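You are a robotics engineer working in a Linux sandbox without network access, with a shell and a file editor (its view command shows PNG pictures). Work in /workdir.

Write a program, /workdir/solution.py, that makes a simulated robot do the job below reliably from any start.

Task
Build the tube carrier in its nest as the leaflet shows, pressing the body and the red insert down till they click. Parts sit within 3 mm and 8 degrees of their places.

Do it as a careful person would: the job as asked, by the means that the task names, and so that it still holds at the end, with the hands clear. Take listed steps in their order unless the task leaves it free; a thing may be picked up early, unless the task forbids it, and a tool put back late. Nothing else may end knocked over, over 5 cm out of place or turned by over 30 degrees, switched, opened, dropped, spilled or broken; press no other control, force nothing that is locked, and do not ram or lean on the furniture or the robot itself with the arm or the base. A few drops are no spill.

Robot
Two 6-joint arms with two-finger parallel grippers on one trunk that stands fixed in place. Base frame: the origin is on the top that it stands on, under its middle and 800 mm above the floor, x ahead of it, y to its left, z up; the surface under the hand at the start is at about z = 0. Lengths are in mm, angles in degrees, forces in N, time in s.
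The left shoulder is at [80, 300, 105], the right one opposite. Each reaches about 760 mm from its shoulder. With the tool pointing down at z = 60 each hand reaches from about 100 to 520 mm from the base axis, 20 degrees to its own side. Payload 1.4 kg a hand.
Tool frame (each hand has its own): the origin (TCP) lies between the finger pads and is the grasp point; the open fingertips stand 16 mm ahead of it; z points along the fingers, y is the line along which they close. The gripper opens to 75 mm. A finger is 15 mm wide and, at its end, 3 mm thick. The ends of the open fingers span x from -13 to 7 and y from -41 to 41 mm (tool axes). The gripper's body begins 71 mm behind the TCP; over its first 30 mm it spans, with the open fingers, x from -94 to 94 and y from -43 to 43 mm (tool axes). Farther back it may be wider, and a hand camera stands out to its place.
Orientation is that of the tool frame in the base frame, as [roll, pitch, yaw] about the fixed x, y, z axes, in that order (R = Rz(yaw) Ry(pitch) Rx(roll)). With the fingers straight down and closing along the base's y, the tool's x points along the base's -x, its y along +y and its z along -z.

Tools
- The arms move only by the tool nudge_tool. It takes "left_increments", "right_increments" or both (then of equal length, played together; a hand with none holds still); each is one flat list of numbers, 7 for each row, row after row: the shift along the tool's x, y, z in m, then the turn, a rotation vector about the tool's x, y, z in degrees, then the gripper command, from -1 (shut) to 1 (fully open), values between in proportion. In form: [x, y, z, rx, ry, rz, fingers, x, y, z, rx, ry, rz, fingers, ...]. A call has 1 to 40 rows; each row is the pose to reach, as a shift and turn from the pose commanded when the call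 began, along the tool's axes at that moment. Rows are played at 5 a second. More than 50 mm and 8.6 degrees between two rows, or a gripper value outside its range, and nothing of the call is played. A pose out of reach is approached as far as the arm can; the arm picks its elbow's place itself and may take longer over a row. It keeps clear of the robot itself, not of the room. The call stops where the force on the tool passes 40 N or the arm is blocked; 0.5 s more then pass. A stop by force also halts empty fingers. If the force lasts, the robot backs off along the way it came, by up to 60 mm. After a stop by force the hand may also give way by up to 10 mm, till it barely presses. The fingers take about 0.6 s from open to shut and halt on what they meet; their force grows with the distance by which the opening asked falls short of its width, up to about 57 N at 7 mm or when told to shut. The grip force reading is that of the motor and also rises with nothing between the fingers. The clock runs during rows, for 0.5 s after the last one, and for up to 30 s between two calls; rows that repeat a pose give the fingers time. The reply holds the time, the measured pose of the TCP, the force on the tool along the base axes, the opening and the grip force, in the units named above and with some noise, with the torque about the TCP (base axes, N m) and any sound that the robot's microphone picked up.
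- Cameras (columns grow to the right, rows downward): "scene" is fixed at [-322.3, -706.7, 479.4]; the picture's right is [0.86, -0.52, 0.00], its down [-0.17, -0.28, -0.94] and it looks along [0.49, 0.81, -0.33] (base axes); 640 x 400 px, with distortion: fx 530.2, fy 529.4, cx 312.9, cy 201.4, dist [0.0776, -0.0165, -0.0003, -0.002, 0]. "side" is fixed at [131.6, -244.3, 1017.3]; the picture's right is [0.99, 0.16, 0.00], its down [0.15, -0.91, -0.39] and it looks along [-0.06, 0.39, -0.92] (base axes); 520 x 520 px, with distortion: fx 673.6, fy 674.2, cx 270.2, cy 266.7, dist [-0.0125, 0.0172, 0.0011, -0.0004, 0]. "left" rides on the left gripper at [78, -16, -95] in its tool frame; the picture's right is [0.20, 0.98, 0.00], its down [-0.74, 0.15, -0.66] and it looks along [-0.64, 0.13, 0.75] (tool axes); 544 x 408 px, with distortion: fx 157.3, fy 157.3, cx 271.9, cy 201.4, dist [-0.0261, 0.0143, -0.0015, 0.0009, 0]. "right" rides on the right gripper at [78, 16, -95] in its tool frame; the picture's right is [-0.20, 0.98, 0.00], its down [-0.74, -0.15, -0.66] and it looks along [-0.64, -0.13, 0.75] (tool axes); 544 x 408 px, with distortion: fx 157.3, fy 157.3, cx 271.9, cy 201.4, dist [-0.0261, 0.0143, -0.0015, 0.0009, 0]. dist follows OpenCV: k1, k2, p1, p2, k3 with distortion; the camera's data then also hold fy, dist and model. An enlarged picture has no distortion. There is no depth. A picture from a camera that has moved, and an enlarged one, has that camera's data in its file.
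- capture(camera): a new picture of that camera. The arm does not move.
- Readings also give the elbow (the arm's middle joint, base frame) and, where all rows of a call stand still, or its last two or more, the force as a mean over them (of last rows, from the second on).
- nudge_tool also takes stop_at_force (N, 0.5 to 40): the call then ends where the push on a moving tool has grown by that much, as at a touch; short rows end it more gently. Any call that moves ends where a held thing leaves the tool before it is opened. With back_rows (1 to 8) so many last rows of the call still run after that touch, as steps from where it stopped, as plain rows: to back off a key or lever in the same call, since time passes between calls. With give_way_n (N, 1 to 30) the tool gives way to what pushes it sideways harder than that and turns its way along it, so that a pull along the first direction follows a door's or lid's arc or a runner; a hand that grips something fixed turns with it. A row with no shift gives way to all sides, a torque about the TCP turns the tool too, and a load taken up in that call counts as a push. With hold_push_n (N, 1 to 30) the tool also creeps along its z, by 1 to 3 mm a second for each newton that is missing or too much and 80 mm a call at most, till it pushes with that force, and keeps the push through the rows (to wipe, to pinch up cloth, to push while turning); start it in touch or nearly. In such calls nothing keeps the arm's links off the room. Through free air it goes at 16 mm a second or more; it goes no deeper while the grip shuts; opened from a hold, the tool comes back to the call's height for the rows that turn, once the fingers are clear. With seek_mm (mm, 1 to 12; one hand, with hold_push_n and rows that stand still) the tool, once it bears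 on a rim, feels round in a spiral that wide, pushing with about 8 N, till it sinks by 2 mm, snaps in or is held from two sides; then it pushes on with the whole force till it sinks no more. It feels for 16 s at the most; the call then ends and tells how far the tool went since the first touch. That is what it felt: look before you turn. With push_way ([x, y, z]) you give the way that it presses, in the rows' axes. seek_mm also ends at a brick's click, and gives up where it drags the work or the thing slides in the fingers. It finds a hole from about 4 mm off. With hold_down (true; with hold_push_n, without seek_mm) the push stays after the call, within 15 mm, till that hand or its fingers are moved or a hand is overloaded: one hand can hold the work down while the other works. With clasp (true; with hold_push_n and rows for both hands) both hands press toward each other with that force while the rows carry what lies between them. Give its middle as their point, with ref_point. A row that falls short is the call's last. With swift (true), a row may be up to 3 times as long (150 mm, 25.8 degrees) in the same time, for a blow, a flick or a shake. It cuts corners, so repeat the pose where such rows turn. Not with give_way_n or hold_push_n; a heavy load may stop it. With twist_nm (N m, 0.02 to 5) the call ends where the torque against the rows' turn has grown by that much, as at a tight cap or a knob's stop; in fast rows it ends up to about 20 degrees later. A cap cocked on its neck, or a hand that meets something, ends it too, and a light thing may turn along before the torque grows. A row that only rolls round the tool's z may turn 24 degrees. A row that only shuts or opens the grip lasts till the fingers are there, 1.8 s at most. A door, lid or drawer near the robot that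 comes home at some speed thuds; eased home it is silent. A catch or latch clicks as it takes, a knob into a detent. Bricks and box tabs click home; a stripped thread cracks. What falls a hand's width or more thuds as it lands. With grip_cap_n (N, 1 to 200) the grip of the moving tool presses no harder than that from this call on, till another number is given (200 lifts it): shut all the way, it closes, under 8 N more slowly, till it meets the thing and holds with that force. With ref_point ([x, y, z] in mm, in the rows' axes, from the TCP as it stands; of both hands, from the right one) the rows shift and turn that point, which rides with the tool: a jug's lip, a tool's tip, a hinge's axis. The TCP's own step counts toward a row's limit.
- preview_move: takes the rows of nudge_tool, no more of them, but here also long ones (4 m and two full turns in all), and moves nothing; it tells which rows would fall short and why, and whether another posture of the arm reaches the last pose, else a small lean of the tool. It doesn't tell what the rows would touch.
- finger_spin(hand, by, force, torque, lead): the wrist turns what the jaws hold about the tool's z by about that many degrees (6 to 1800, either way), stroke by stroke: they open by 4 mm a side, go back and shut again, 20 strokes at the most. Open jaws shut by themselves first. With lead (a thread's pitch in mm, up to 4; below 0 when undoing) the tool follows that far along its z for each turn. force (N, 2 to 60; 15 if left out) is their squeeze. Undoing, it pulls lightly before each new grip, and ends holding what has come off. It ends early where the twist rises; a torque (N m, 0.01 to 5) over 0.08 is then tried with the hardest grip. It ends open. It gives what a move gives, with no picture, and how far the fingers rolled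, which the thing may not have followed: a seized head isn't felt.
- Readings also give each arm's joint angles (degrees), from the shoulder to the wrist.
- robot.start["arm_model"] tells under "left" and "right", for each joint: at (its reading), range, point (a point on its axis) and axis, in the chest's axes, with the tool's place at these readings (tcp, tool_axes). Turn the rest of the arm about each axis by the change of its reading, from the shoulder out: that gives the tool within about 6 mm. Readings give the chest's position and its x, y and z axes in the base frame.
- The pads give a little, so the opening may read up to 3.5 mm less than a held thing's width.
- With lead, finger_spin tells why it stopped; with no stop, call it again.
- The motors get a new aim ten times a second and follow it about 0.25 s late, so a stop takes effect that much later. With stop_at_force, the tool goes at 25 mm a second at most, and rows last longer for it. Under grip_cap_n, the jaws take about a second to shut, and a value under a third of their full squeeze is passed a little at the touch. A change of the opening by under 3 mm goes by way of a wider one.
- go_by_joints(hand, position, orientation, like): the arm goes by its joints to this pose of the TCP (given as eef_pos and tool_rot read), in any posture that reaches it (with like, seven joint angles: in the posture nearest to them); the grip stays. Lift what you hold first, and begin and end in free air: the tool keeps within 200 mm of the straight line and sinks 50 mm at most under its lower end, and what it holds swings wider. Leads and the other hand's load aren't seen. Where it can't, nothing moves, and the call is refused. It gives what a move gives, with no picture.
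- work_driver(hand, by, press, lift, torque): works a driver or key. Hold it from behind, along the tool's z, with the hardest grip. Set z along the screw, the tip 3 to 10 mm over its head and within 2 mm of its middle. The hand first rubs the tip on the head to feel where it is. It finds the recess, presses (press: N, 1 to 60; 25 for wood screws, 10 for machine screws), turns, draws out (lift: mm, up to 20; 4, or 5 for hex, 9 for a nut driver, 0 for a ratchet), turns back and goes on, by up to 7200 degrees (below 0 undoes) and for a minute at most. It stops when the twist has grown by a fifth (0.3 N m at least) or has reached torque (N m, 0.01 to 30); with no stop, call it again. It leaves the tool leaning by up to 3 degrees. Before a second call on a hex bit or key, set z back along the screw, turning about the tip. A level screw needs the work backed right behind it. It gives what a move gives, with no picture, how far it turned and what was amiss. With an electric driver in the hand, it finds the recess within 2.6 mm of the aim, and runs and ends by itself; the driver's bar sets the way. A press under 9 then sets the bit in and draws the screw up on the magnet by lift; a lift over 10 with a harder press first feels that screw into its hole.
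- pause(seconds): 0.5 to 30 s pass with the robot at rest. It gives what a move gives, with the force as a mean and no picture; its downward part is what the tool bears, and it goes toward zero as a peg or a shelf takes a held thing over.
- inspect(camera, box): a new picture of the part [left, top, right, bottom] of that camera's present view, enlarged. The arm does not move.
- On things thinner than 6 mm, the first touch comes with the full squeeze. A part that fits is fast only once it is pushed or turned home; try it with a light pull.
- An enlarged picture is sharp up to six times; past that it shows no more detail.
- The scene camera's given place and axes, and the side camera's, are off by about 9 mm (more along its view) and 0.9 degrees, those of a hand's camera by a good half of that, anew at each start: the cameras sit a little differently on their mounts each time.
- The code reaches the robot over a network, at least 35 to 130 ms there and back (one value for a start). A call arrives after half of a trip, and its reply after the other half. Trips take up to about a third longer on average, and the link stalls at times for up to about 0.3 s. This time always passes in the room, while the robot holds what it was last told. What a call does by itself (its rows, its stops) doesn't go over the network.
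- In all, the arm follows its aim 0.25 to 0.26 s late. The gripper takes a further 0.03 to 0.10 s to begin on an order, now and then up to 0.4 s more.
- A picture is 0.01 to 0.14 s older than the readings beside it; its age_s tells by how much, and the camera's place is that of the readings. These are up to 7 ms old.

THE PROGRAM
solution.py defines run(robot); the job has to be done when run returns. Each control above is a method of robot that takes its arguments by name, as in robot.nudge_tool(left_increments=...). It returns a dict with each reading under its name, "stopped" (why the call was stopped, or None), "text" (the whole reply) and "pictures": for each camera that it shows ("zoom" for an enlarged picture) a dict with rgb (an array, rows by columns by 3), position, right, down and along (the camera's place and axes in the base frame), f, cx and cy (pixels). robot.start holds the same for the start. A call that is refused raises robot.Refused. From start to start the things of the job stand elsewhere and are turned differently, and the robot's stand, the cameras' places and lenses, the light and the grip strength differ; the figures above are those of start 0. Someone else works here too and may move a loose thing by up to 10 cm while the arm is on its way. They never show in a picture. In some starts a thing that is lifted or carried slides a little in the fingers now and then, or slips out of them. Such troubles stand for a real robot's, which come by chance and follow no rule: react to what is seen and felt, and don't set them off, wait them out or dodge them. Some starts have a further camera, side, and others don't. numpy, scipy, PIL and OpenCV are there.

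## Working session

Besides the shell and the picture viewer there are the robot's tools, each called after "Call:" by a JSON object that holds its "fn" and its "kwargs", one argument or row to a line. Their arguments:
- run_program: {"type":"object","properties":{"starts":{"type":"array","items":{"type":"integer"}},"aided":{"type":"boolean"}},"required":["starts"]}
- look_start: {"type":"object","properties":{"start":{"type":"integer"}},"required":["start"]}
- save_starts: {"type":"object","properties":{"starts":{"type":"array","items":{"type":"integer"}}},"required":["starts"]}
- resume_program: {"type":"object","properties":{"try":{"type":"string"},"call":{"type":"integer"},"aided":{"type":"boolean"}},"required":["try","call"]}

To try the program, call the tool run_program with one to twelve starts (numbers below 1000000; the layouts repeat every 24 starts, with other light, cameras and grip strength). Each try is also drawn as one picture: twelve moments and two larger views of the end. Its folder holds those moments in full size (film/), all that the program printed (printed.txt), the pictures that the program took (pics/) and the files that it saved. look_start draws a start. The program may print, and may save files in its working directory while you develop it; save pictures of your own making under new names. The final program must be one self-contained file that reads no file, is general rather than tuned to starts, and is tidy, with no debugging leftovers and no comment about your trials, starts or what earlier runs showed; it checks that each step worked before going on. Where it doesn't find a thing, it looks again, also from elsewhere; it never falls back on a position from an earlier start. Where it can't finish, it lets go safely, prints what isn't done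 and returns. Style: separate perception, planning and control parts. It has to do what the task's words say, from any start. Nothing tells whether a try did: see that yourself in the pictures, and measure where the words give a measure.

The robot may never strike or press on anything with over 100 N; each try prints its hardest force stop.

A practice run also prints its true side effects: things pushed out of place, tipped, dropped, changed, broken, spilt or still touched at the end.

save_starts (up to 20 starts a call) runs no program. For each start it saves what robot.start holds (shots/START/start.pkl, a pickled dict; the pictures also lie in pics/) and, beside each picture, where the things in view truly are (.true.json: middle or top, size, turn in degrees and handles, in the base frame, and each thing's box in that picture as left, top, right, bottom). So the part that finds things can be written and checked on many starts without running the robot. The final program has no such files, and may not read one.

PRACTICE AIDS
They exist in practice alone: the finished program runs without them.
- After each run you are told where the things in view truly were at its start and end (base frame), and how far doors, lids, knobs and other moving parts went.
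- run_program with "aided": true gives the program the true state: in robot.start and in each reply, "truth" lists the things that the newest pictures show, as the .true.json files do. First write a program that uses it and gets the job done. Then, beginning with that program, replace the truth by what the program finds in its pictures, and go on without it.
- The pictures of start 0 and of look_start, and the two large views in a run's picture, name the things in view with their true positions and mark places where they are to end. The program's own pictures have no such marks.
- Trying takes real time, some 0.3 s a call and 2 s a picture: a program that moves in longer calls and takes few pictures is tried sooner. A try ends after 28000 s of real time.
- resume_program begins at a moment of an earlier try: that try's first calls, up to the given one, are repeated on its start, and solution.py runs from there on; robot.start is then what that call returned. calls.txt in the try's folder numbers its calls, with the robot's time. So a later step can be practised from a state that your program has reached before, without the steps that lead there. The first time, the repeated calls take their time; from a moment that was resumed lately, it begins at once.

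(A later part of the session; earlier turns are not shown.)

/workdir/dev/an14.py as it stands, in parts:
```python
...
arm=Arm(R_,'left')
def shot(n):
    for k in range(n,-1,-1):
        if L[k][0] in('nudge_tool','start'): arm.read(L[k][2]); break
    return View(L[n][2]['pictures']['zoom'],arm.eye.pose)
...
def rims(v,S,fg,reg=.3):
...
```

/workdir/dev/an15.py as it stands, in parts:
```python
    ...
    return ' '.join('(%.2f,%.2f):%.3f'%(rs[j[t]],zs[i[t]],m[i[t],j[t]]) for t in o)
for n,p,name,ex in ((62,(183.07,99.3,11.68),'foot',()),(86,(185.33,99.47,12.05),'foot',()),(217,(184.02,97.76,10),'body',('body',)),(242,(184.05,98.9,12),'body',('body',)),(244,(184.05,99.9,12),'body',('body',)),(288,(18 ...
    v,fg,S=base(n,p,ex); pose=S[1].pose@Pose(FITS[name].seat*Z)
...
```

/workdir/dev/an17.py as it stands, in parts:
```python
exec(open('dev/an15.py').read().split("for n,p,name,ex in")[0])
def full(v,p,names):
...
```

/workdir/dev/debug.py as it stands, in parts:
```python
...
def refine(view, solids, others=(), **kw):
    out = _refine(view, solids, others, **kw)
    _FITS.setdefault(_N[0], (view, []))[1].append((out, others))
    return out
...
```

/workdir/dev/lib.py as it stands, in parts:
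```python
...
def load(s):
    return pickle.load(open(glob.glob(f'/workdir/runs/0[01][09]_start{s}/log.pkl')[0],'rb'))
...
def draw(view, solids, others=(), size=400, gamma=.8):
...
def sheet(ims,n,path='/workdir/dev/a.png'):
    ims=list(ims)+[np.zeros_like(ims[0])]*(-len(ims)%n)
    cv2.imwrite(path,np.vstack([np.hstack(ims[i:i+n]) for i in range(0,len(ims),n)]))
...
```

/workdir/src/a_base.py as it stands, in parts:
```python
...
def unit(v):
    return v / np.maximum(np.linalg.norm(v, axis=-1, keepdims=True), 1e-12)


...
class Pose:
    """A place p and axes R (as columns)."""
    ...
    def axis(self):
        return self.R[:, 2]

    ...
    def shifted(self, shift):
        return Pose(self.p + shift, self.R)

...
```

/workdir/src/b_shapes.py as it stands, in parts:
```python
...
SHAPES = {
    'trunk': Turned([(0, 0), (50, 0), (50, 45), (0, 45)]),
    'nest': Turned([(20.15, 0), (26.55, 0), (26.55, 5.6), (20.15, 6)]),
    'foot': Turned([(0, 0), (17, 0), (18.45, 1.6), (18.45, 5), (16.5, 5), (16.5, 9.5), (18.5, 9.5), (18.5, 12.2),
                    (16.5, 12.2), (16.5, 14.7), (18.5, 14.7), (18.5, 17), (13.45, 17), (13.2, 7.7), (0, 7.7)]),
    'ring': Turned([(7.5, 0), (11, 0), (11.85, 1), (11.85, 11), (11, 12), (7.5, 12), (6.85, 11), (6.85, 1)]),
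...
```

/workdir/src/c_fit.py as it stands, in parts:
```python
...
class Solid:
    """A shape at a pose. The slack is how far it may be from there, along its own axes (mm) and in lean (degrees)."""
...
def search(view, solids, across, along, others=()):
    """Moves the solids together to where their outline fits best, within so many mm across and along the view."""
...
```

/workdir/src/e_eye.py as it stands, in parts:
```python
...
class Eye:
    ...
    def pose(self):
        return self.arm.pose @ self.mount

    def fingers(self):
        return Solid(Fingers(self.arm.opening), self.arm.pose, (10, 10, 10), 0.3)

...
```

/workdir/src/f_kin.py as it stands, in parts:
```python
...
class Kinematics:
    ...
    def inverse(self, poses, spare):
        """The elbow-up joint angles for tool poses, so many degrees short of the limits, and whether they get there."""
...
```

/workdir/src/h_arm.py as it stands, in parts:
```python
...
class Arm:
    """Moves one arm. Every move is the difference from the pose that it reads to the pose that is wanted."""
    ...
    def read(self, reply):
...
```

View /workdir/dev/a.png

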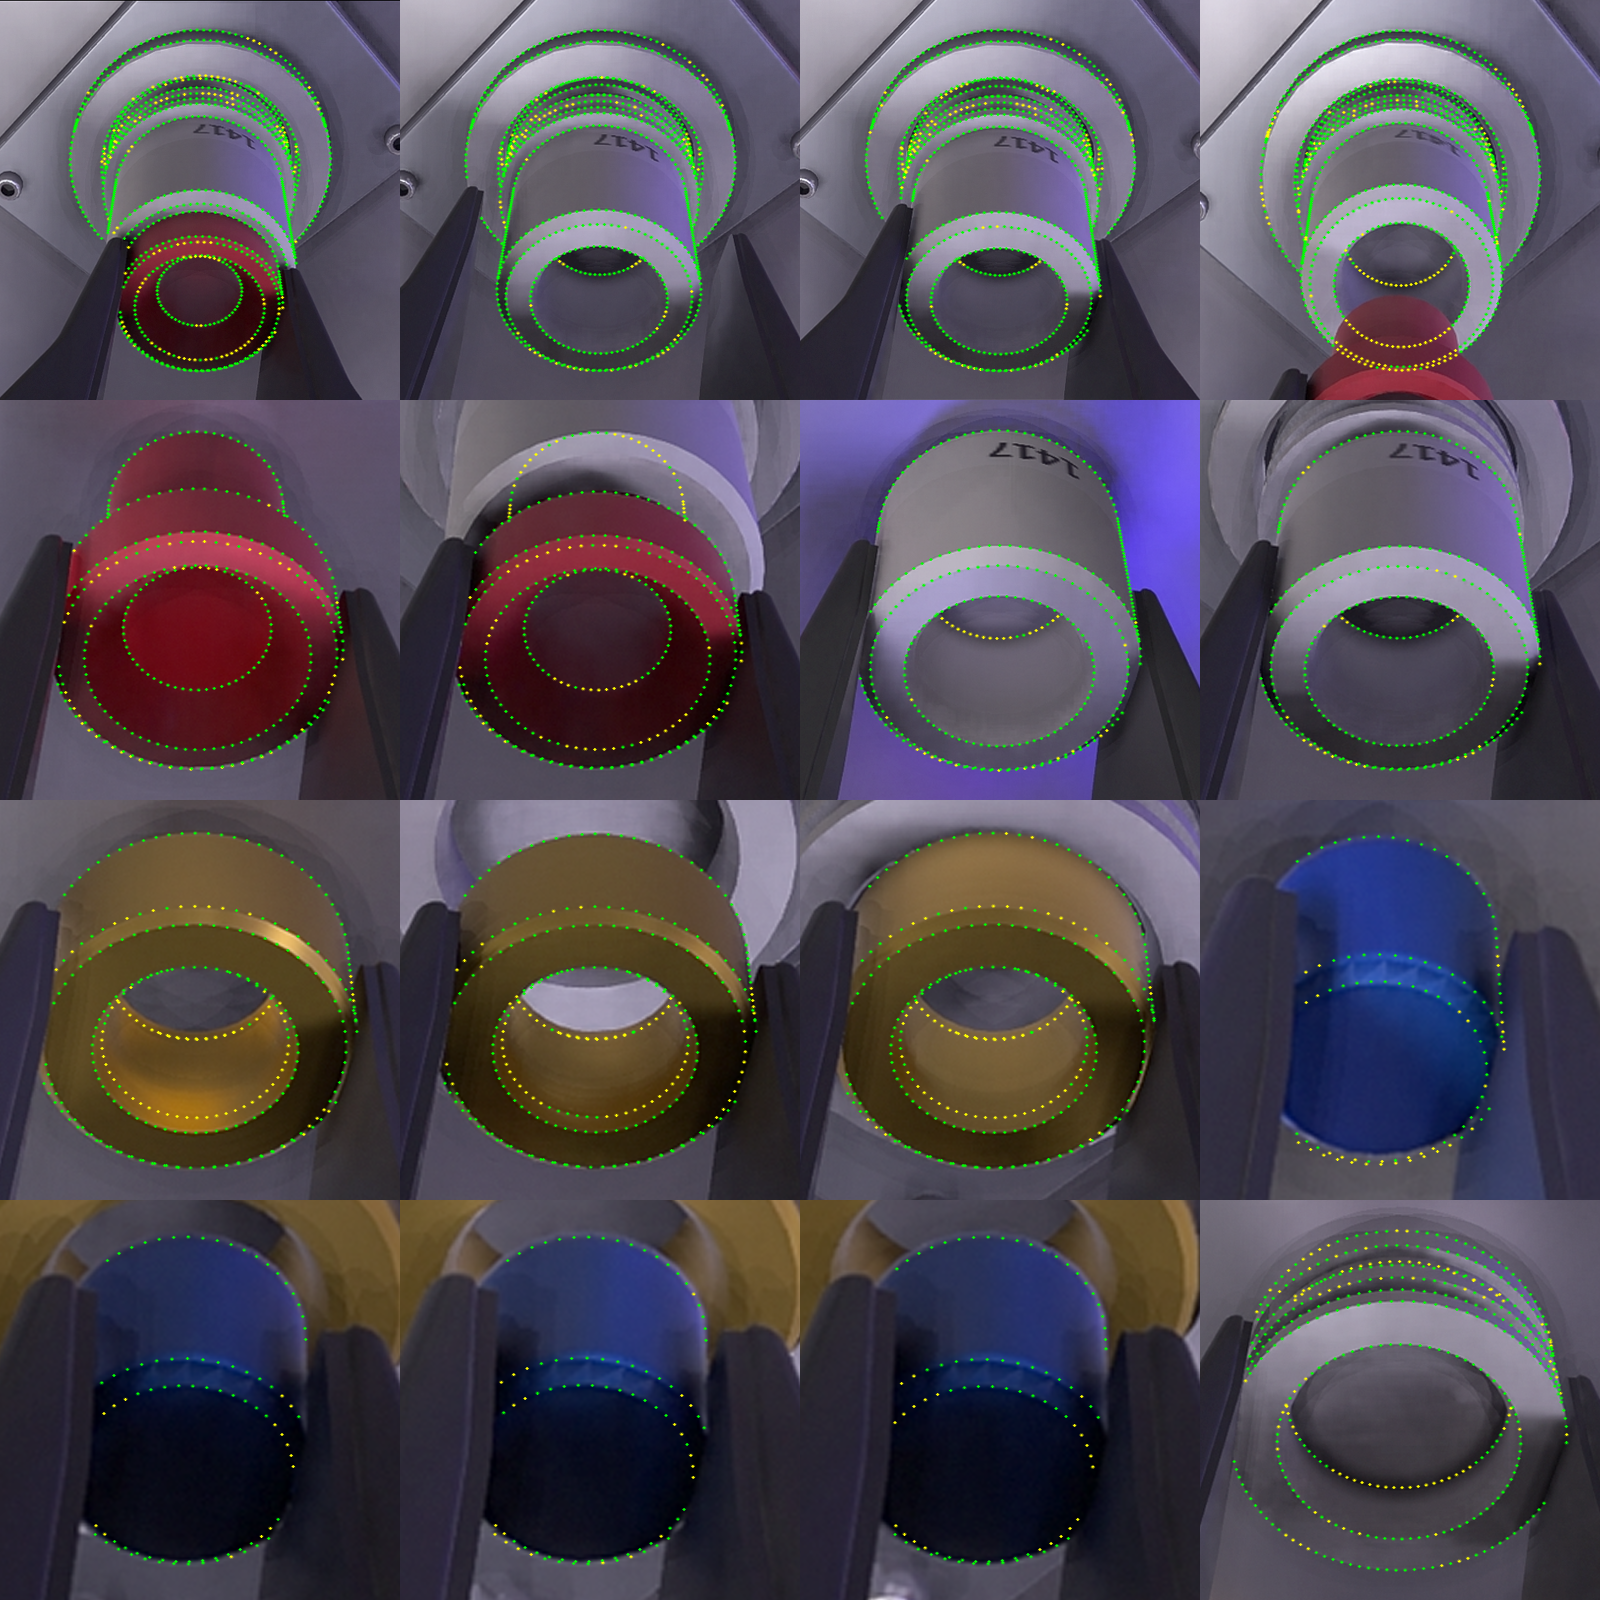

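```bash
cd /workdir && cat > dev/an18.py <<'E'
exec(open('dev/an15.py').read().split("for n,p,name,ex in")[0])
ims=[]
for n,name,p in ((112,'capsule',(107.6,-132.7,7)),(116,'capsule',(107.9,-132.7,9.4)),(121,'capsule',(107.9,-132.6,8.5)),(69,'ring',(118.9,33.9,2.8)),(78,'ring',(118.7,33.7,3)),(233,'insert',(224,173,0))):
    v=shot(n); fg=[arm.eye.fingers()]; s=Solid(SHAPES[name],Pose(p),(10,10,10),3); out=[]
    for d in (-6,-4,-2,0,2,4):
        t=refine(v,refine(v,search(v,[replace(s,pose=s.pose.shifted(d*unit(s.pose.p-v.pose.p)))],2,0,fg),fg),fg)[0]; out.append(t)
    print(n,name,' '.join('%.1f %.2f|'%(t.pose.p[2],t.support) for t in out))
    b=max(out,key=lambda t:t.support); print(b.pose.p,np.degrees(b.pose.axis[:2])); rims(v,[b],fg,1)
    ims.append(draw(v,[b],fg,500,.6))
sheet(ims,3)
E
python dev/an18.py
```

```text
112 capsule 9.1 0.77| 9.0 0.77| 9.0 0.79| 8.9 0.78| 7.9 0.80| 3.7 0.69|
[ 108.36 -132.25    7.93] [-1.2   0.34]
     (5.9,0.9)+0.04+0.16 (5.9,11.1)+0.03-0.18 (5.0,12.0)-0.12+0.39
116 capsule 10.8 0.75| 10.8 0.75| 10.8 0.76| 10.8 0.76| 10.8 0.76| 10.7 0.76|
[ 108.7  -132.59   10.72] [1.3  1.38]
     (5.9,0.9)-0.08-0.20 (5.9,11.1)+0.01+0.02 (5.0,12.0)+0.02+0.41
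121 capsule 9.9 0.78| 9.9 0.78| 9.9 0.78| 9.9 0.78| 9.9 0.78| 9.9 0.76|
[ 108.85 -132.49    9.9 ] [2.16 1.29]
     (5.9,0.9)-0.01+0.01 (5.9,11.1)+0.03-0.04 (5.0,12.0)+0.00+0.11
69 ring 4.9 0.73| 4.9 0.73| 4.9 0.73| 4.9 0.73| 4.9 0.73| 4.9 0.73|
[118.46  35.01   4.91] [0.03 0.99]
     (11.8,1.0)-0.06-0.21 (11.8,11.0)-0.02+0.14 (11.0,12.0)+0.04-0.03 (7.5,12.0)-0.04+0.04 (6.8,11.0)-0.06-0.26 (6.8,1.0)-0.38+0.95
78 ring 4.9 0.78| 4.9 0.78| 4.9 0.78| 4.8 0.78| 4.9 0.78| 4.8 0.77|
[118.21  34.77   4.87] [-0.25  1.14]
     (11.8,1.0)-0.07-0.17 (11.8,11.0)-0.02+0.18 (11.0,12.0)+0.03+0.02 (7.5,12.0)-0.03-0.00 (6.8,11.0)-0.12-0.30 (6.8,1.0)-0.16+0.60
233 insert 2.4 0.68| 2.4 0.68| 2.4 0.68| 2.4 0.68| 2.4 0.68| 2.4 0.68|
[222.81 173.49   2.39] [-0.88  0.07]
     (9.2,1.0)+0.01+0.06 (13.2,20.0)+0.06+0.15 (13.2,27.4)-0.01-0.09 (12.6,28.0)+0.03-0.04 (10.2,28.0)-0.00-0.01 (6.9,23.0)+0.04+0.01
```

View /workdir/dev/a.png

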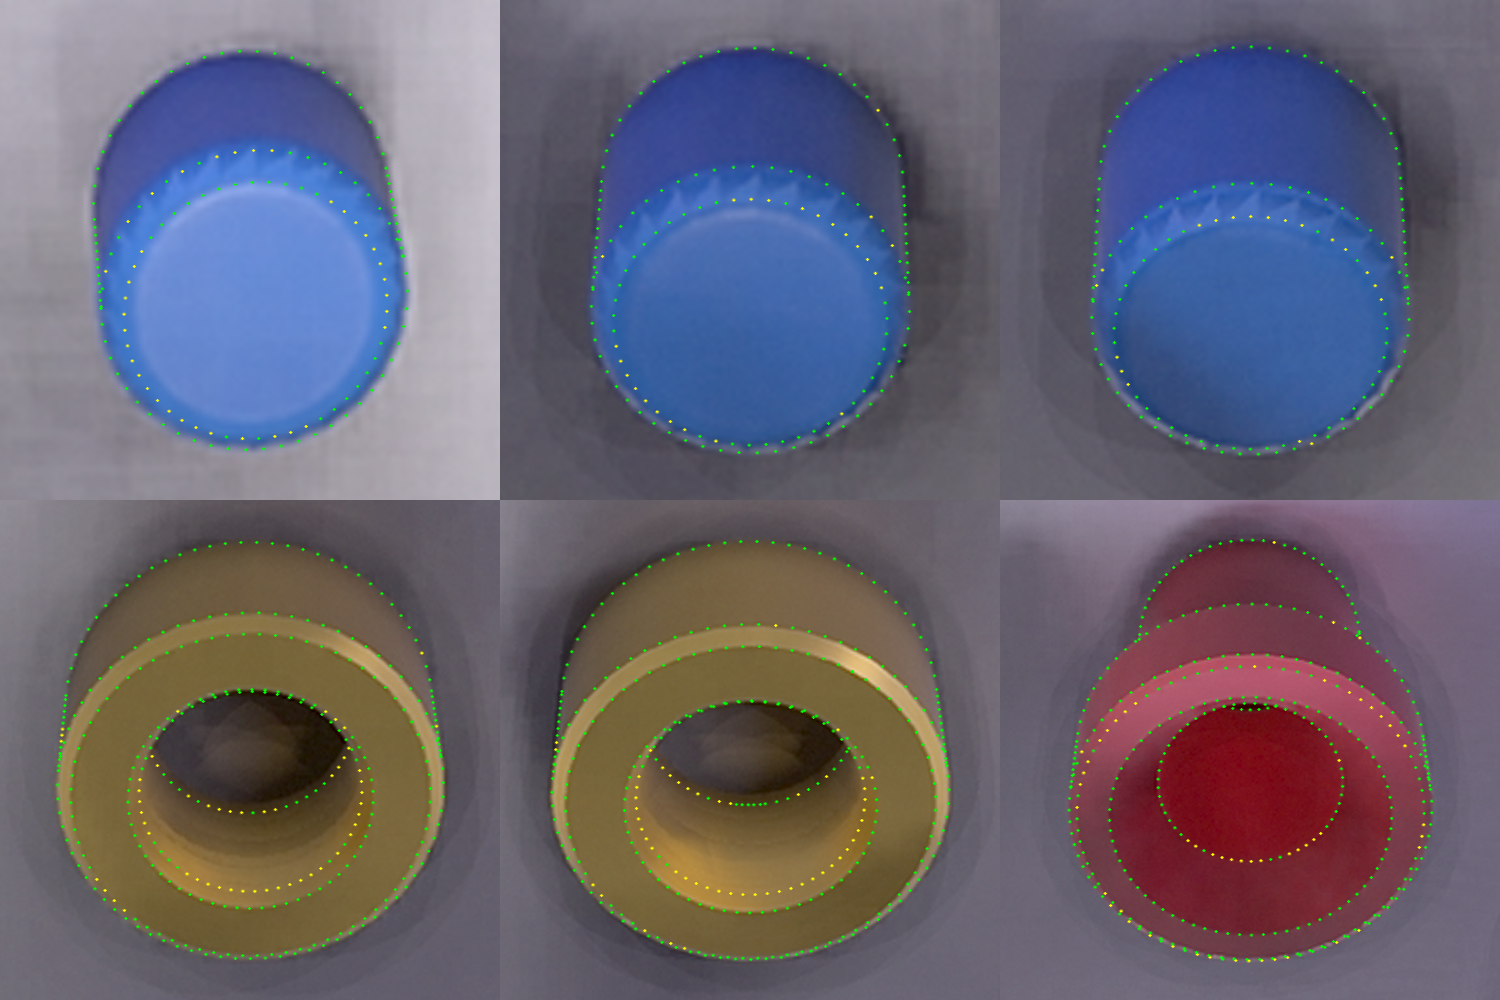

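```bash
cd /workdir && python - <<'E'
exec(open('dev/lib.py').read())
L=load(4); st=L[0][2]
class R_: start=st
arm=Arm(R_,'left'); P=arm.planner
print(arm.kinematics.range)
for r in (120,150,185,230,280,340,400,450,500,530):
    zs=np.arange(20,200,4); ok=arm.kinematics.inverse([P.pose((r,-40,z,0,0)) for z in zs],5)[1]; ok0=arm.kinematics.inverse([P.pose((r,-40,z,0,0)) for z in zs],0)[1]
    print(r, zs[ok].min() if ok.any() else None, zs[ok].max() if ok.any() else None, zs[ok0].max() if ok0.any() else None)
print([ (s, np.round(load(s)[0][2]['left_eef_pos']).tolist()) for s in range(24)])
E
```

```text
[[-148.  173.]
 [ -88.  118.]
 [   2.  175.]
 [ -88.   88.]
 [   2.  178.]
 [-118.  118.]]
120 20 136 156
150 20 144 168
185 20 152 176
230 20 156 180
280 20 152 172
340 20 132 152
400 20 92 112
450 20 32 48
500 None None None
530 None None None
[(0, [306.0, 297.0, 127.0]), (1, [302.0, 297.0, 146.0]), (2, [306.0, 297.0, 126.0]), (3, [238.0, 463.0, 120.0]), (4, [305.0, 297.0, 134.0]), (5, [306.0, 297.0, 126.0]), (6, [306.0, 297.0, 126.0]), (7, [306.0, 298.0, 125.0]), (8, [305.0, 297.0, 136.0]), (9, [305.0, 297.0, 135.0]), (10, [305.0, 297.0, 135.0]), (11, [306.0, 297.0, 126.0]), (12, [305.0, 297.0, 134.0]), (13, [292.0, 375.0, 130.0]), (14, [305.0, 297.0, 126.0]), (15, [303.0, 297.0, 141.0]), (16, [68.0, 571.0, 116.0]), (17, [306.0, 297.0, 124.0]), (18, [307.0, 296.0, 113.0]), (19, [306.0, 297.0, 129.0]), (20, [299.0, 243.0, 126.0]), (21, [306.0, 298.0, 128.0]), (22, [306.0, 297.0, 126.0]), (23, [305.0, 297.0, 129.0])]
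```

```bash
cd /workdir && ls src dev && wc -l src/*.py && cat src/a_base.py src/b_shapes.py src/c_fit.py
```

```text
dev:
a.png
an1.py
an10.py
an11.py
an12.py
an13.py
an14.py
an15.py
an16.py
an17.py
an18.py
an2.py
an3.py
an4.py
an5.py
an6.py
an7.py
an8.py
an9.py
apex.pkl
b.png
c.png
debug.py
e1.py
e2.py
e3.py
e4.py
e5.py
e6.py
fing.py
fing2.py
fing3.py
fit0.py
geo.py
hooks.py
kin.py
lib.py
lib0.py
mk.sh
mounts.pkl
obs.pkl
sheet.py
sheet_left_0.png
sheet_left_1.png
sheet_scene_0.png
sheet_scene_1.png
sheet_side_0.png
sheet_side_1.png

src:
a_base.py
b_shapes.py
c_fit.py
d_detect.py
e_eye.py
f_kin.py
g_plan.py
h_arm.py
i_job.py
   89 src/a_base.py
  111 src/b_shapes.py
  202 src/c_fit.py
  106 src/d_detect.py
   63 src/e_eye.py
   45 src/f_kin.py
  158 src/g_plan.py
   81 src/h_arm.py
  200 src/i_job.py
 1055 total
"""Builds the tube carrier in its nest: foot, brass ring, blue capsule, body, red insert.

The arm's readings are only good to some millimetres and degrees, so every fine move is steered by the hand
camera: the outlines of the fingers and of the turned parts are fitted to enlarged pictures, and the hand is
moved by the difference that it sees. Lengths are in mm, angles in degrees, forces in N.
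"""
from dataclasses import dataclass, replace

import cv2
import numpy as np
from scipy.ndimage import gaussian_filter1d, maximum_filter
from scipy.spatial.transform import Rotation


# ======================================================================================================
# Geometry
# ======================================================================================================

X, Y, Z = np.eye(3)


def unit(v):
    return v / np.maximum(np.linalg.norm(v, axis=-1, keepdims=True), 1e-12)


def turn(axis, angle):
    return Rotation.from_rotvec(np.asarray(axis, float) * angle, degrees=True).as_matrix()


def rotation_vector(matrix):
    return Rotation.from_matrix(matrix).as_rotvec(degrees=True)


def angle_between(a, b):
    return float(np.degrees(np.arccos(np.clip(unit(a) @ unit(b), -1, 1))))


def lean(start, end):
    """The shortest rotation that takes one direction to another."""
    return turn(unit(np.cross(start, end)), angle_between(start, end))


def wrap(angle):
    return (angle + 180) % 360 - 180


def polar(radius, azimuth, z=0.0):
    return np.array([radius * np.cos(np.radians(azimuth)), radius * np.sin(np.radians(azimuth)), z])


class Pose:
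    """A place p and axes R (as columns)."""

    def __init__(self, p=(0, 0, 0), R=None):
        self.p = np.array(p, float)
        self.R = np.eye(3) if R is None else Rotation.from_matrix(R).as_matrix()

    @property
    def axis(self):
        return self.R[:, 2]

    def __matmul__(self, other):
        return Pose(self.outer(other.p), self.R @ other.R)

    def inverse(self):
        return Pose(-self.p @ self.R, self.R.T)

    def outer(self, points):
        return np.asarray(points, float) @ self.R.T + self.p

    def inner(self, points):
        return (np.asarray(points, float) - self.p) @ self.R

    def shifted(self, shift):
        return Pose(self.p + shift, self.R)

    def toward(self, other, share):
        twist = rotation_vector(other.R @ self.R.T)
        return Pose(self.p + share * (other.p - self.p), turn(twist, share) @ self.R)

    def gap(self, other):
        """Distance and angle to another pose."""
        return np.linalg.norm(other.p - self.p), np.linalg.norm(rotation_vector(other.R @ self.R.T))


class Failure(Exception):
    """A step that cannot be completed."""


# ======================================================================================================
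# Shapes of the parts and of the fingers
# ======================================================================================================

class Turned:
    """A solid of revolution. Its section is a list of (radius, height over its underside), anticlockwise."""

    def __init__(self, section):
        self.section = np.array(section, float)
        self.radius, self.height = self.section.max(axis=0)

    def contains(self, points):
        r, z = np.hypot(points[..., 0], points[..., 1]), points[..., 2]
        inside = np.zeros(r.shape, bool)
        for (r0, z0), (r1, z1) in zip(self.section, np.roll(self.section, -1, axis=0)):
            if z0 != z1:
                inside ^= ((z0 > z) != (z1 > z)) & (r < r0 + (z - z0) * (r1 - r0) / (z1 - z0) - 1e-3)
        return inside

    def edges(self, eye):
        """Points and tangents of its rims, and of its flanks' silhouettes as seen from the eye."""
        points, tangents = [], []
        eye_radius, eye_azimuth = np.hypot(eye[0], eye[1]), np.degrees(np.arctan2(eye[1], eye[0]))
        for (r, z), (r_next, z_next) in zip(self.section, np.roll(self.section, -1, axis=0)):
            if r == 0:
                continue
            angles = np.linspace(0, 2 * np.pi, int(30 + 4 * r), endpoint=False)
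            radial = np.column_stack([np.cos(angles), np.sin(angles), 0 * angles])
            points.append(r * radial + z * Z)
            tangents.append(np.cross(Z, radial))
            if r_next == r < eye_radius and z_next > z + 3:
                heights = np.arange(z + 0.5, z_next - 0.4, 0.8)[:, None]
                for side in (-1, 1):
                    points.append(polar(r, eye_azimuth + side * np.degrees(np.arccos(r / eye_radius))) + heights * Z)
                    tangents.append(np.tile(Z, (len(heights), 1)))
        return np.concatenate(points), np.concatenate(tangents)


class Fingers:
    """Both fingers in the tool frame, at a given opening."""
    TIP = 16.0
    STROKES = (((7, 3.3, 13), (7, 7.04, -8), 20), ((7, 11.03, -20), (7, 16.04, -32), 10),
               ((6.7, 1.3, 15.7), (6.7, 2.0, 15.7), 4), ((5, 0.16, 15.5), (-3, 0.16, 15.5), 8),
               ((-5.47, 0.16, 14), (-17.9, 0.16, 0), 16))

    def __init__(self, opening):
        self.half = opening / 2

    @staticmethod
    def section(back):
        """A finger's least x and its thickness, so far behind its tip."""
        return np.maximum(-4.5 - np.maximum(0.9 * back, 1.5 * back - 28), -94), 3.3 + np.maximum(0.18 * back, 0.42 * back - 6)

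    def contains(self, points):
        x, depth, back = points[..., 0], np.abs(points[..., 1]) - self.half, self.TIP - points[..., 2]
        least_x, thickness = self.section(back)
        return (back > -0.4) & (depth > -0.2) & (depth < thickness) & (x < 7.5) & (x > least_x)

    def surface(self, side):
        """Points over both faces of one finger."""
        points = []
        for back in (0, 6, 13, 21, 30, 40, 51, 63, 75, 87):
            least_x, thickness = self.section(back)
            for x in np.linspace(least_x, 7, 3 + back // 15):
                points += [(x, side * (self.half + depth), self.TIP - back) for depth in (0, min(thickness, 28))]
        return np.array(points)

    def edges(self, eye):
        points, tangents = [], []
        for side in (-1, 1):
            for start, end, count in self.STROKES:
                stroke = (np.linspace(start, end, count) + self.half * Y) * (1, side, 1)
                points.append(stroke)
                tangents.append(np.tile(unit(stroke[-1] - stroke[0]), (count, 1)))
        return np.concatenate(points), np.concatenate(tangents)


SHAPES = {
    'trunk': Turned([(0, 0), (50, 0), (50, 45), (0, 45)]),
    'nest': Turned([(20.15, 0), (26.55, 0), (26.55, 5.6), (20.15, 6)]),
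    'foot': Turned([(0, 0), (17, 0), (18.45, 1.6), (18.45, 5), (16.5, 5), (16.5, 9.5), (18.5, 9.5), (18.5, 12.2),
                    (16.5, 12.2), (16.5, 14.7), (18.5, 14.7), (18.5, 17), (13.45, 17), (13.2, 7.7), (0, 7.7)]),
    'ring': Turned([(7.5, 0), (11, 0), (11.85, 1), (11.85, 11), (11, 12), (7.5, 12), (6.85, 11), (6.85, 1)]),
    'capsule': Turned([(0, 0), (5.05, 0), (5.9, 0.9), (5.9, 11.1), (5.05, 12), (0, 12)]),
    'body': Turned([(0, 0), (16.2, 0), (16.2, 27.5), (14.65, 29), (10.8, 29), (10.4, 7.5), (0, 7.5)]),
    'insert': Turned([(6.9, 0), (8.2, 0), (9.2, 1), (9.2, 20), (13.2, 20), (13.2, 27.4), (12.6, 28), (10.25, 28),
                      (6.9, 23)]),
}
NEST_PLATE = 6.0
ORDER = ('foot', 'ring', 'capsule', 'body', 'insert')


@dataclass(frozen=True)
class Fit:
    """How a part goes in. Heights count from the nest's plate."""
    host: str           # what it goes into or onto
    seat: float         # the height of its underside at the end
    mouth: float        # the height at which its underside has to be in line
    rim: float          # the height at which the fingertips would meet the host
    play: float         # how far it can sit off the host's axis
    grip_depth: float   # how far down its side the fingers reach
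    clicks: bool = False


FITS = {'foot': Fit('nest', 0, 6, 6, 1.7, 8.5),
        'ring': Fit('foot', 9, 17, 17, 1.4, 6),
        'capsule': Fit('ring', 9, 21, 21, 0.8, 6),
        'body': Fit('foot', 17, 21, 17, 0.3, 14, clicks=True),
        'insert': Fit('body', 26, 46, 46, 0.3, 5, clicks=True)}


# ======================================================================================================
# Perception: fitting outlines to pictures
# ======================================================================================================

class View:
    """A picture without distortion, and the pose of its camera (axes: right, down, along)."""

    def __init__(self, picture, pose):
        self.pose = pose
        self.focal = picture['f']
        self.centre = np.array([picture['cx'], picture['cy']])
        rgb = picture['rgb']
        self.size = np.array(rgb.shape[1::-1])
        self.clear = np.ones(rgb.shape[:2], np.uint8)
        if picture.get('dist') is not None:
            ideal = camera_matrix({**picture, 'fy': self.focal})
            maps = cv2.initUndistortRectifyMap(camera_matrix(picture), np.array(picture['dist'], float), None, ideal,
                                               rgb.shape[1::-1], cv2.CV_32FC1)
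            rgb = cv2.remap(rgb, *maps, cv2.INTER_CUBIC, borderMode=cv2.BORDER_REPLICATE)
            self.clear = self.shows(np.dstack(maps)).astype(np.uint8)
        self.rgb = rgb.astype(np.float32)

    def project(self, points):
        local = self.pose.inner(points)
        return local[..., :2] / np.maximum(local[..., 2:], 1) * self.focal + self.centre

    def slopes(self, points):
        """How each point's pixel moves with the point (n x 2 x 3)."""
        local = self.pose.inner(points)
        rows = self.pose.R.T
        return self.focal * (rows[:2] - (local[:, :2] / local[:, 2:])[:, :, None] * rows[2]) / local[:, 2, None, None]

    def normals(self, points, tangents):
        return unit(np.einsum('nij,nj->ni', self.slopes(points), tangents))[:, ::-1] * (1, -1)

    def cover(self, points):
        """Notes that the hull of these points hides what lies behind it."""
        cv2.fillConvexPoly(self.clear, cv2.convexHull(self.project(points).astype(np.int32)), 0)

    def shows(self, pixels):
        inside = np.all((pixels > 3) & (pixels < self.size - 4), axis=-1)
        column, row = np.moveaxis(np.clip(pixels, 0, self.size - 1).astype(int), -1, 0)
        return inside & (self.clear[row, column] > 0)

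    def colours(self, pixels):
        pixels = pixels.astype(np.float32)
        return cv2.remap(self.rgb, pixels[..., 0], pixels[..., 1], cv2.INTER_LINEAR, borderMode=cv2.BORDER_REPLICATE)


def camera_matrix(picture):
    return np.array([[picture['f'], 0, picture['cx']], [0, picture.get('fy', picture['f']), picture['cy']], [0, 0, 1]])


@dataclass
class Solid:
    """A shape at a pose. The slack is how far it may be from there, along its own axes (mm) and in lean (degrees)."""
    shape: object
    pose: Pose
    slack: tuple = (10, 10, 10)
    lean_slack: float = 5.0
    support: float = 0.0

    def outline(self, view, others=()):
        """Points and tangents of the edges that neither itself nor the other solids hide."""
        points, tangents = self.shape.edges(self.pose.inner(view.pose.p))
        points, tangents = self.pose.outer(points), tangents @ self.pose.R.T
        if isinstance(self.shape, Turned):
            steps = np.r_[np.geomspace(0.4, 8, 14), np.arange(9.5, 110, 1.5)]
            rays = points[:, None] + unit(view.pose.p - points)[:, None] * steps[:, None]
            for solid in (self, *others):
                seen = ~solid.shape.contains(solid.pose.inner(rays)).any(axis=1)
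                points, tangents, rays = points[seen], tangents[seen], rays[seen]
        return points, tangents


def edge_field(rgb, blur, faint=0.012):
    """Edge directions as doubled-angle vectors, of length near 1 at clear edges and near 0 elsewhere."""
    smooth = cv2.GaussianBlur(np.log(rgb + 20), (0, 0), blur)
    gx, gy = cv2.Sobel(smooth, cv2.CV_32F, 1, 0) / 8, cv2.Sobel(smooth, cv2.CV_32F, 0, 1) / 8
    xx, yy, xy = (gx * gx).sum(axis=2), (gy * gy).sum(axis=2), (gx * gy).sum(axis=2)
    strength = xx + yy + faint ** 2
    return (xx - yy) / strength, 2 * xy / strength


def distinctness(pixels, width):
    """Weights that are low where several edges of an outline crowd together within a width in pixels."""
    gaps = ((pixels[:, None] - pixels) ** 2).sum(axis=2)
    crowd = np.exp(-0.5 * gaps / width ** 2).sum(axis=1)
    return np.minimum(1, (2 / crowd) ** 2)


def match_outline(field, pixels, normals, weights, span):
    """How well an outline agrees with the edge field, for all shifts of up to span pixels."""
    size = 2 * span + 1
    cos2, sin2 = (np.pad(part, size) for part in field)
    corners = np.round(pixels).astype(int) + size - span
    score = np.zeros((size, size), np.float32)
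    for (u, v), (nx, ny) in zip(corners, normals * np.sqrt(weights / weights.sum())[:, None]):
        if 0 <= u <= cos2.shape[1] - size and 0 <= v <= cos2.shape[0] - size:
            score += cos2[v:v + size, u:u + size] * (nx * nx - ny * ny) + sin2[v:v + size, u:u + size] * (2 * nx * ny)
    return score


def search(view, solids, across, along, others=()):
    """Moves the solids together to where their outline fits best, within so many mm across and along the view."""
    outlines = [solid.outline(view, [s for s in (*solids, *others) if s is not solid]) for solid in solids]
    points, tangents = (np.concatenate(part) for part in zip(*outlines))
    if len(points) < 20:
        return solids
    middle = points.mean(axis=0)
    ray, depth = unit(middle - view.pose.p), view.pose.inner(middle)[2]
    weights = distinctness(view.project(points), view.focal / depth)
    keep = slice(None, None, 1 + len(points) // 300)
    points, tangents, weights = points[keep], tangents[keep], weights[keep]
    field = edge_field(cv2.pyrDown(view.rgb), 0.8, 0.024)
    span = int(np.ceil(across * view.focal / depth / 2))
    best, best_shift = -np.inf, None
    for offset in np.linspace(-along, along, 1 + 2 * int(np.ceil(along / depth / 0.025))):
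        moved = points + offset * ray
        score = match_outline(field, view.project(moved) / 2, view.normals(moved, tangents), weights, span)
        row, column = np.unravel_index(score.argmax(), score.shape)
        if score.max() > best:
            step = 2 * view.pose.inner(middle + offset * ray)[2] / view.focal
            best, best_shift = score.max(), offset * ray + view.pose.R @ (column - span, row - span, 0) * step
    return [replace(solid, pose=solid.pose.shifted(best_shift)) for solid in solids]


def find_edges(view, pixels, normals, reach):
    """For each pixel: the offset along its normal to the likeliest edge near it, and how clear that edge is (0..1)."""
    steps = np.arange(-reach - 3, reach + 3.01, 0.5)
    across = pixels[:, None] + steps[:, None] * normals[:, None]
    along = normals[:, None, ::-1] * (1, -1)
    profile = sum(view.colours(across + side * along) for side in (-1.5, 0, 1.5)) / 3
    slope = 2 * np.linalg.norm(gaussian_filter1d(profile, 1.4, axis=1, order=1), axis=2)
    before, here, after = slope[:, :-2], slope[:, 1:-1], slope[:, 2:]
    peak = (here > before) & (here >= after)
    offset = steps[1:-1] + np.where(peak, 0.25 * (after - before) / np.maximum(2 * here - after - before, 1e-6), 0)
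    clarity = here ** 2 / (here ** 2 + 25)
    merit = np.where(peak, clarity * np.exp(-2 * (offset / reach) ** 2), 0)
    pick = np.arange(len(pixels)), merit.argmax(axis=1)
    return offset[pick], np.where((merit[pick] > 0.05) & view.shows(pixels), clarity[pick], 0)


def skew(v):
    return np.cross(np.eye(3), v)


def refine(view, solids, others=(), reaches=(6, 5, 4, 3, 3, 2, 2, 2)):
    """Fits the solids' poses to the edges in the picture. Each is tied by its slack to the one before it, and the
    first to where it is now. Their support is the share of their visible outline that lies on an edge."""
    fitted = [replace(solid) for solid in solids]
    ties = [solids[0].pose] + [a.pose.inverse() @ b.pose for a, b in zip(solids, solids[1:])]
    outlines = []
    for round_, reach in enumerate(reaches):
        if round_ % 4 == 0:
            outlines = []
            for solid in fitted:
                points, tangents = solid.outline(view, [s for s in (*fitted, *others) if s is not solid])
                weights = distinctness(view.project(points), view.focal / view.pose.inner(solid.pose.p)[2])
                outlines.append((solid.pose.inner(points), tangents @ solid.pose.R, weights))
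        rows, misses = [], []
        for i, (solid, (points, tangents, weights)) in enumerate(zip(fitted, outlines)):
            own = slice(6 * i, 6 * i + 6)
            if len(points):
                points = solid.pose.outer(points)
                normals = view.normals(points, tangents @ solid.pose.R.T)
                offsets, clarity = find_edges(view, view.project(points), normals, reach)
                pull = np.einsum('ni,nij->nj', normals, view.slopes(points))
                weight = np.sqrt(clarity * weights) / (1 + (offsets / (0.3 * reach)) ** 2)
                row = np.zeros((len(points), 6 * len(solids)))
                row[:, own] = np.hstack([pull, np.radians(np.cross(points - solid.pose.p, pull))])
                rows.append(row * weight[:, None])
                misses.append(offsets * weight)
                solid.support = float(np.average(clarity * (np.abs(offsets) < 1), weights=weights))
            home = fitted[i - 1].pose @ ties[i] if i else ties[0]
            row = np.zeros((6, 6 * len(solids)))
            row[:, own] = np.eye(6)
            if i:
                row[:, 6 * i - 6:6 * i] = -np.eye(6)
                row[:3, 6 * i - 3:6 * i] = np.radians(skew(home.p - fitted[i - 1].pose.p))
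            scale = np.kron(np.eye(2), home.R.T) / np.r_[solid.slack, [solid.lean_slack] * 3][:, None]
            rows.append(scale @ row)
            misses.append(scale @ np.r_[home.p - solid.pose.p, rotation_vector(home.R @ solid.pose.R.T)])
        step = np.linalg.lstsq(np.vstack(rows), np.concatenate(misses), rcond=None)[0].reshape(-1, 6)
        for solid, move in zip(fitted, step):
            solid.pose = Pose(solid.pose.p + move[:3], turn(move[3:], 1) @ solid.pose.R)
    return fitted


def best_fit(view, solid, across, along, others=()):
    """Fits one solid whose lean is not known well, from several leans."""
    first = refine(view, search(view, [solid], across, along, others), others)[0]
    fits = [first]
    if first.support > 0.35:
        top = first.pose.outer(solid.shape.height * Z)
        for azimuth in (0, 90, 180, 270):
            R = turn(polar(1, azimuth), 3) @ first.pose.R
            leaning = replace(solid, pose=Pose(top - solid.shape.height * R[:, 2], R))
            fits += refine(view, search(view, [leaning], 2, 8, others), others)
    return max(fits, key=lambda fit: fit.support)
```

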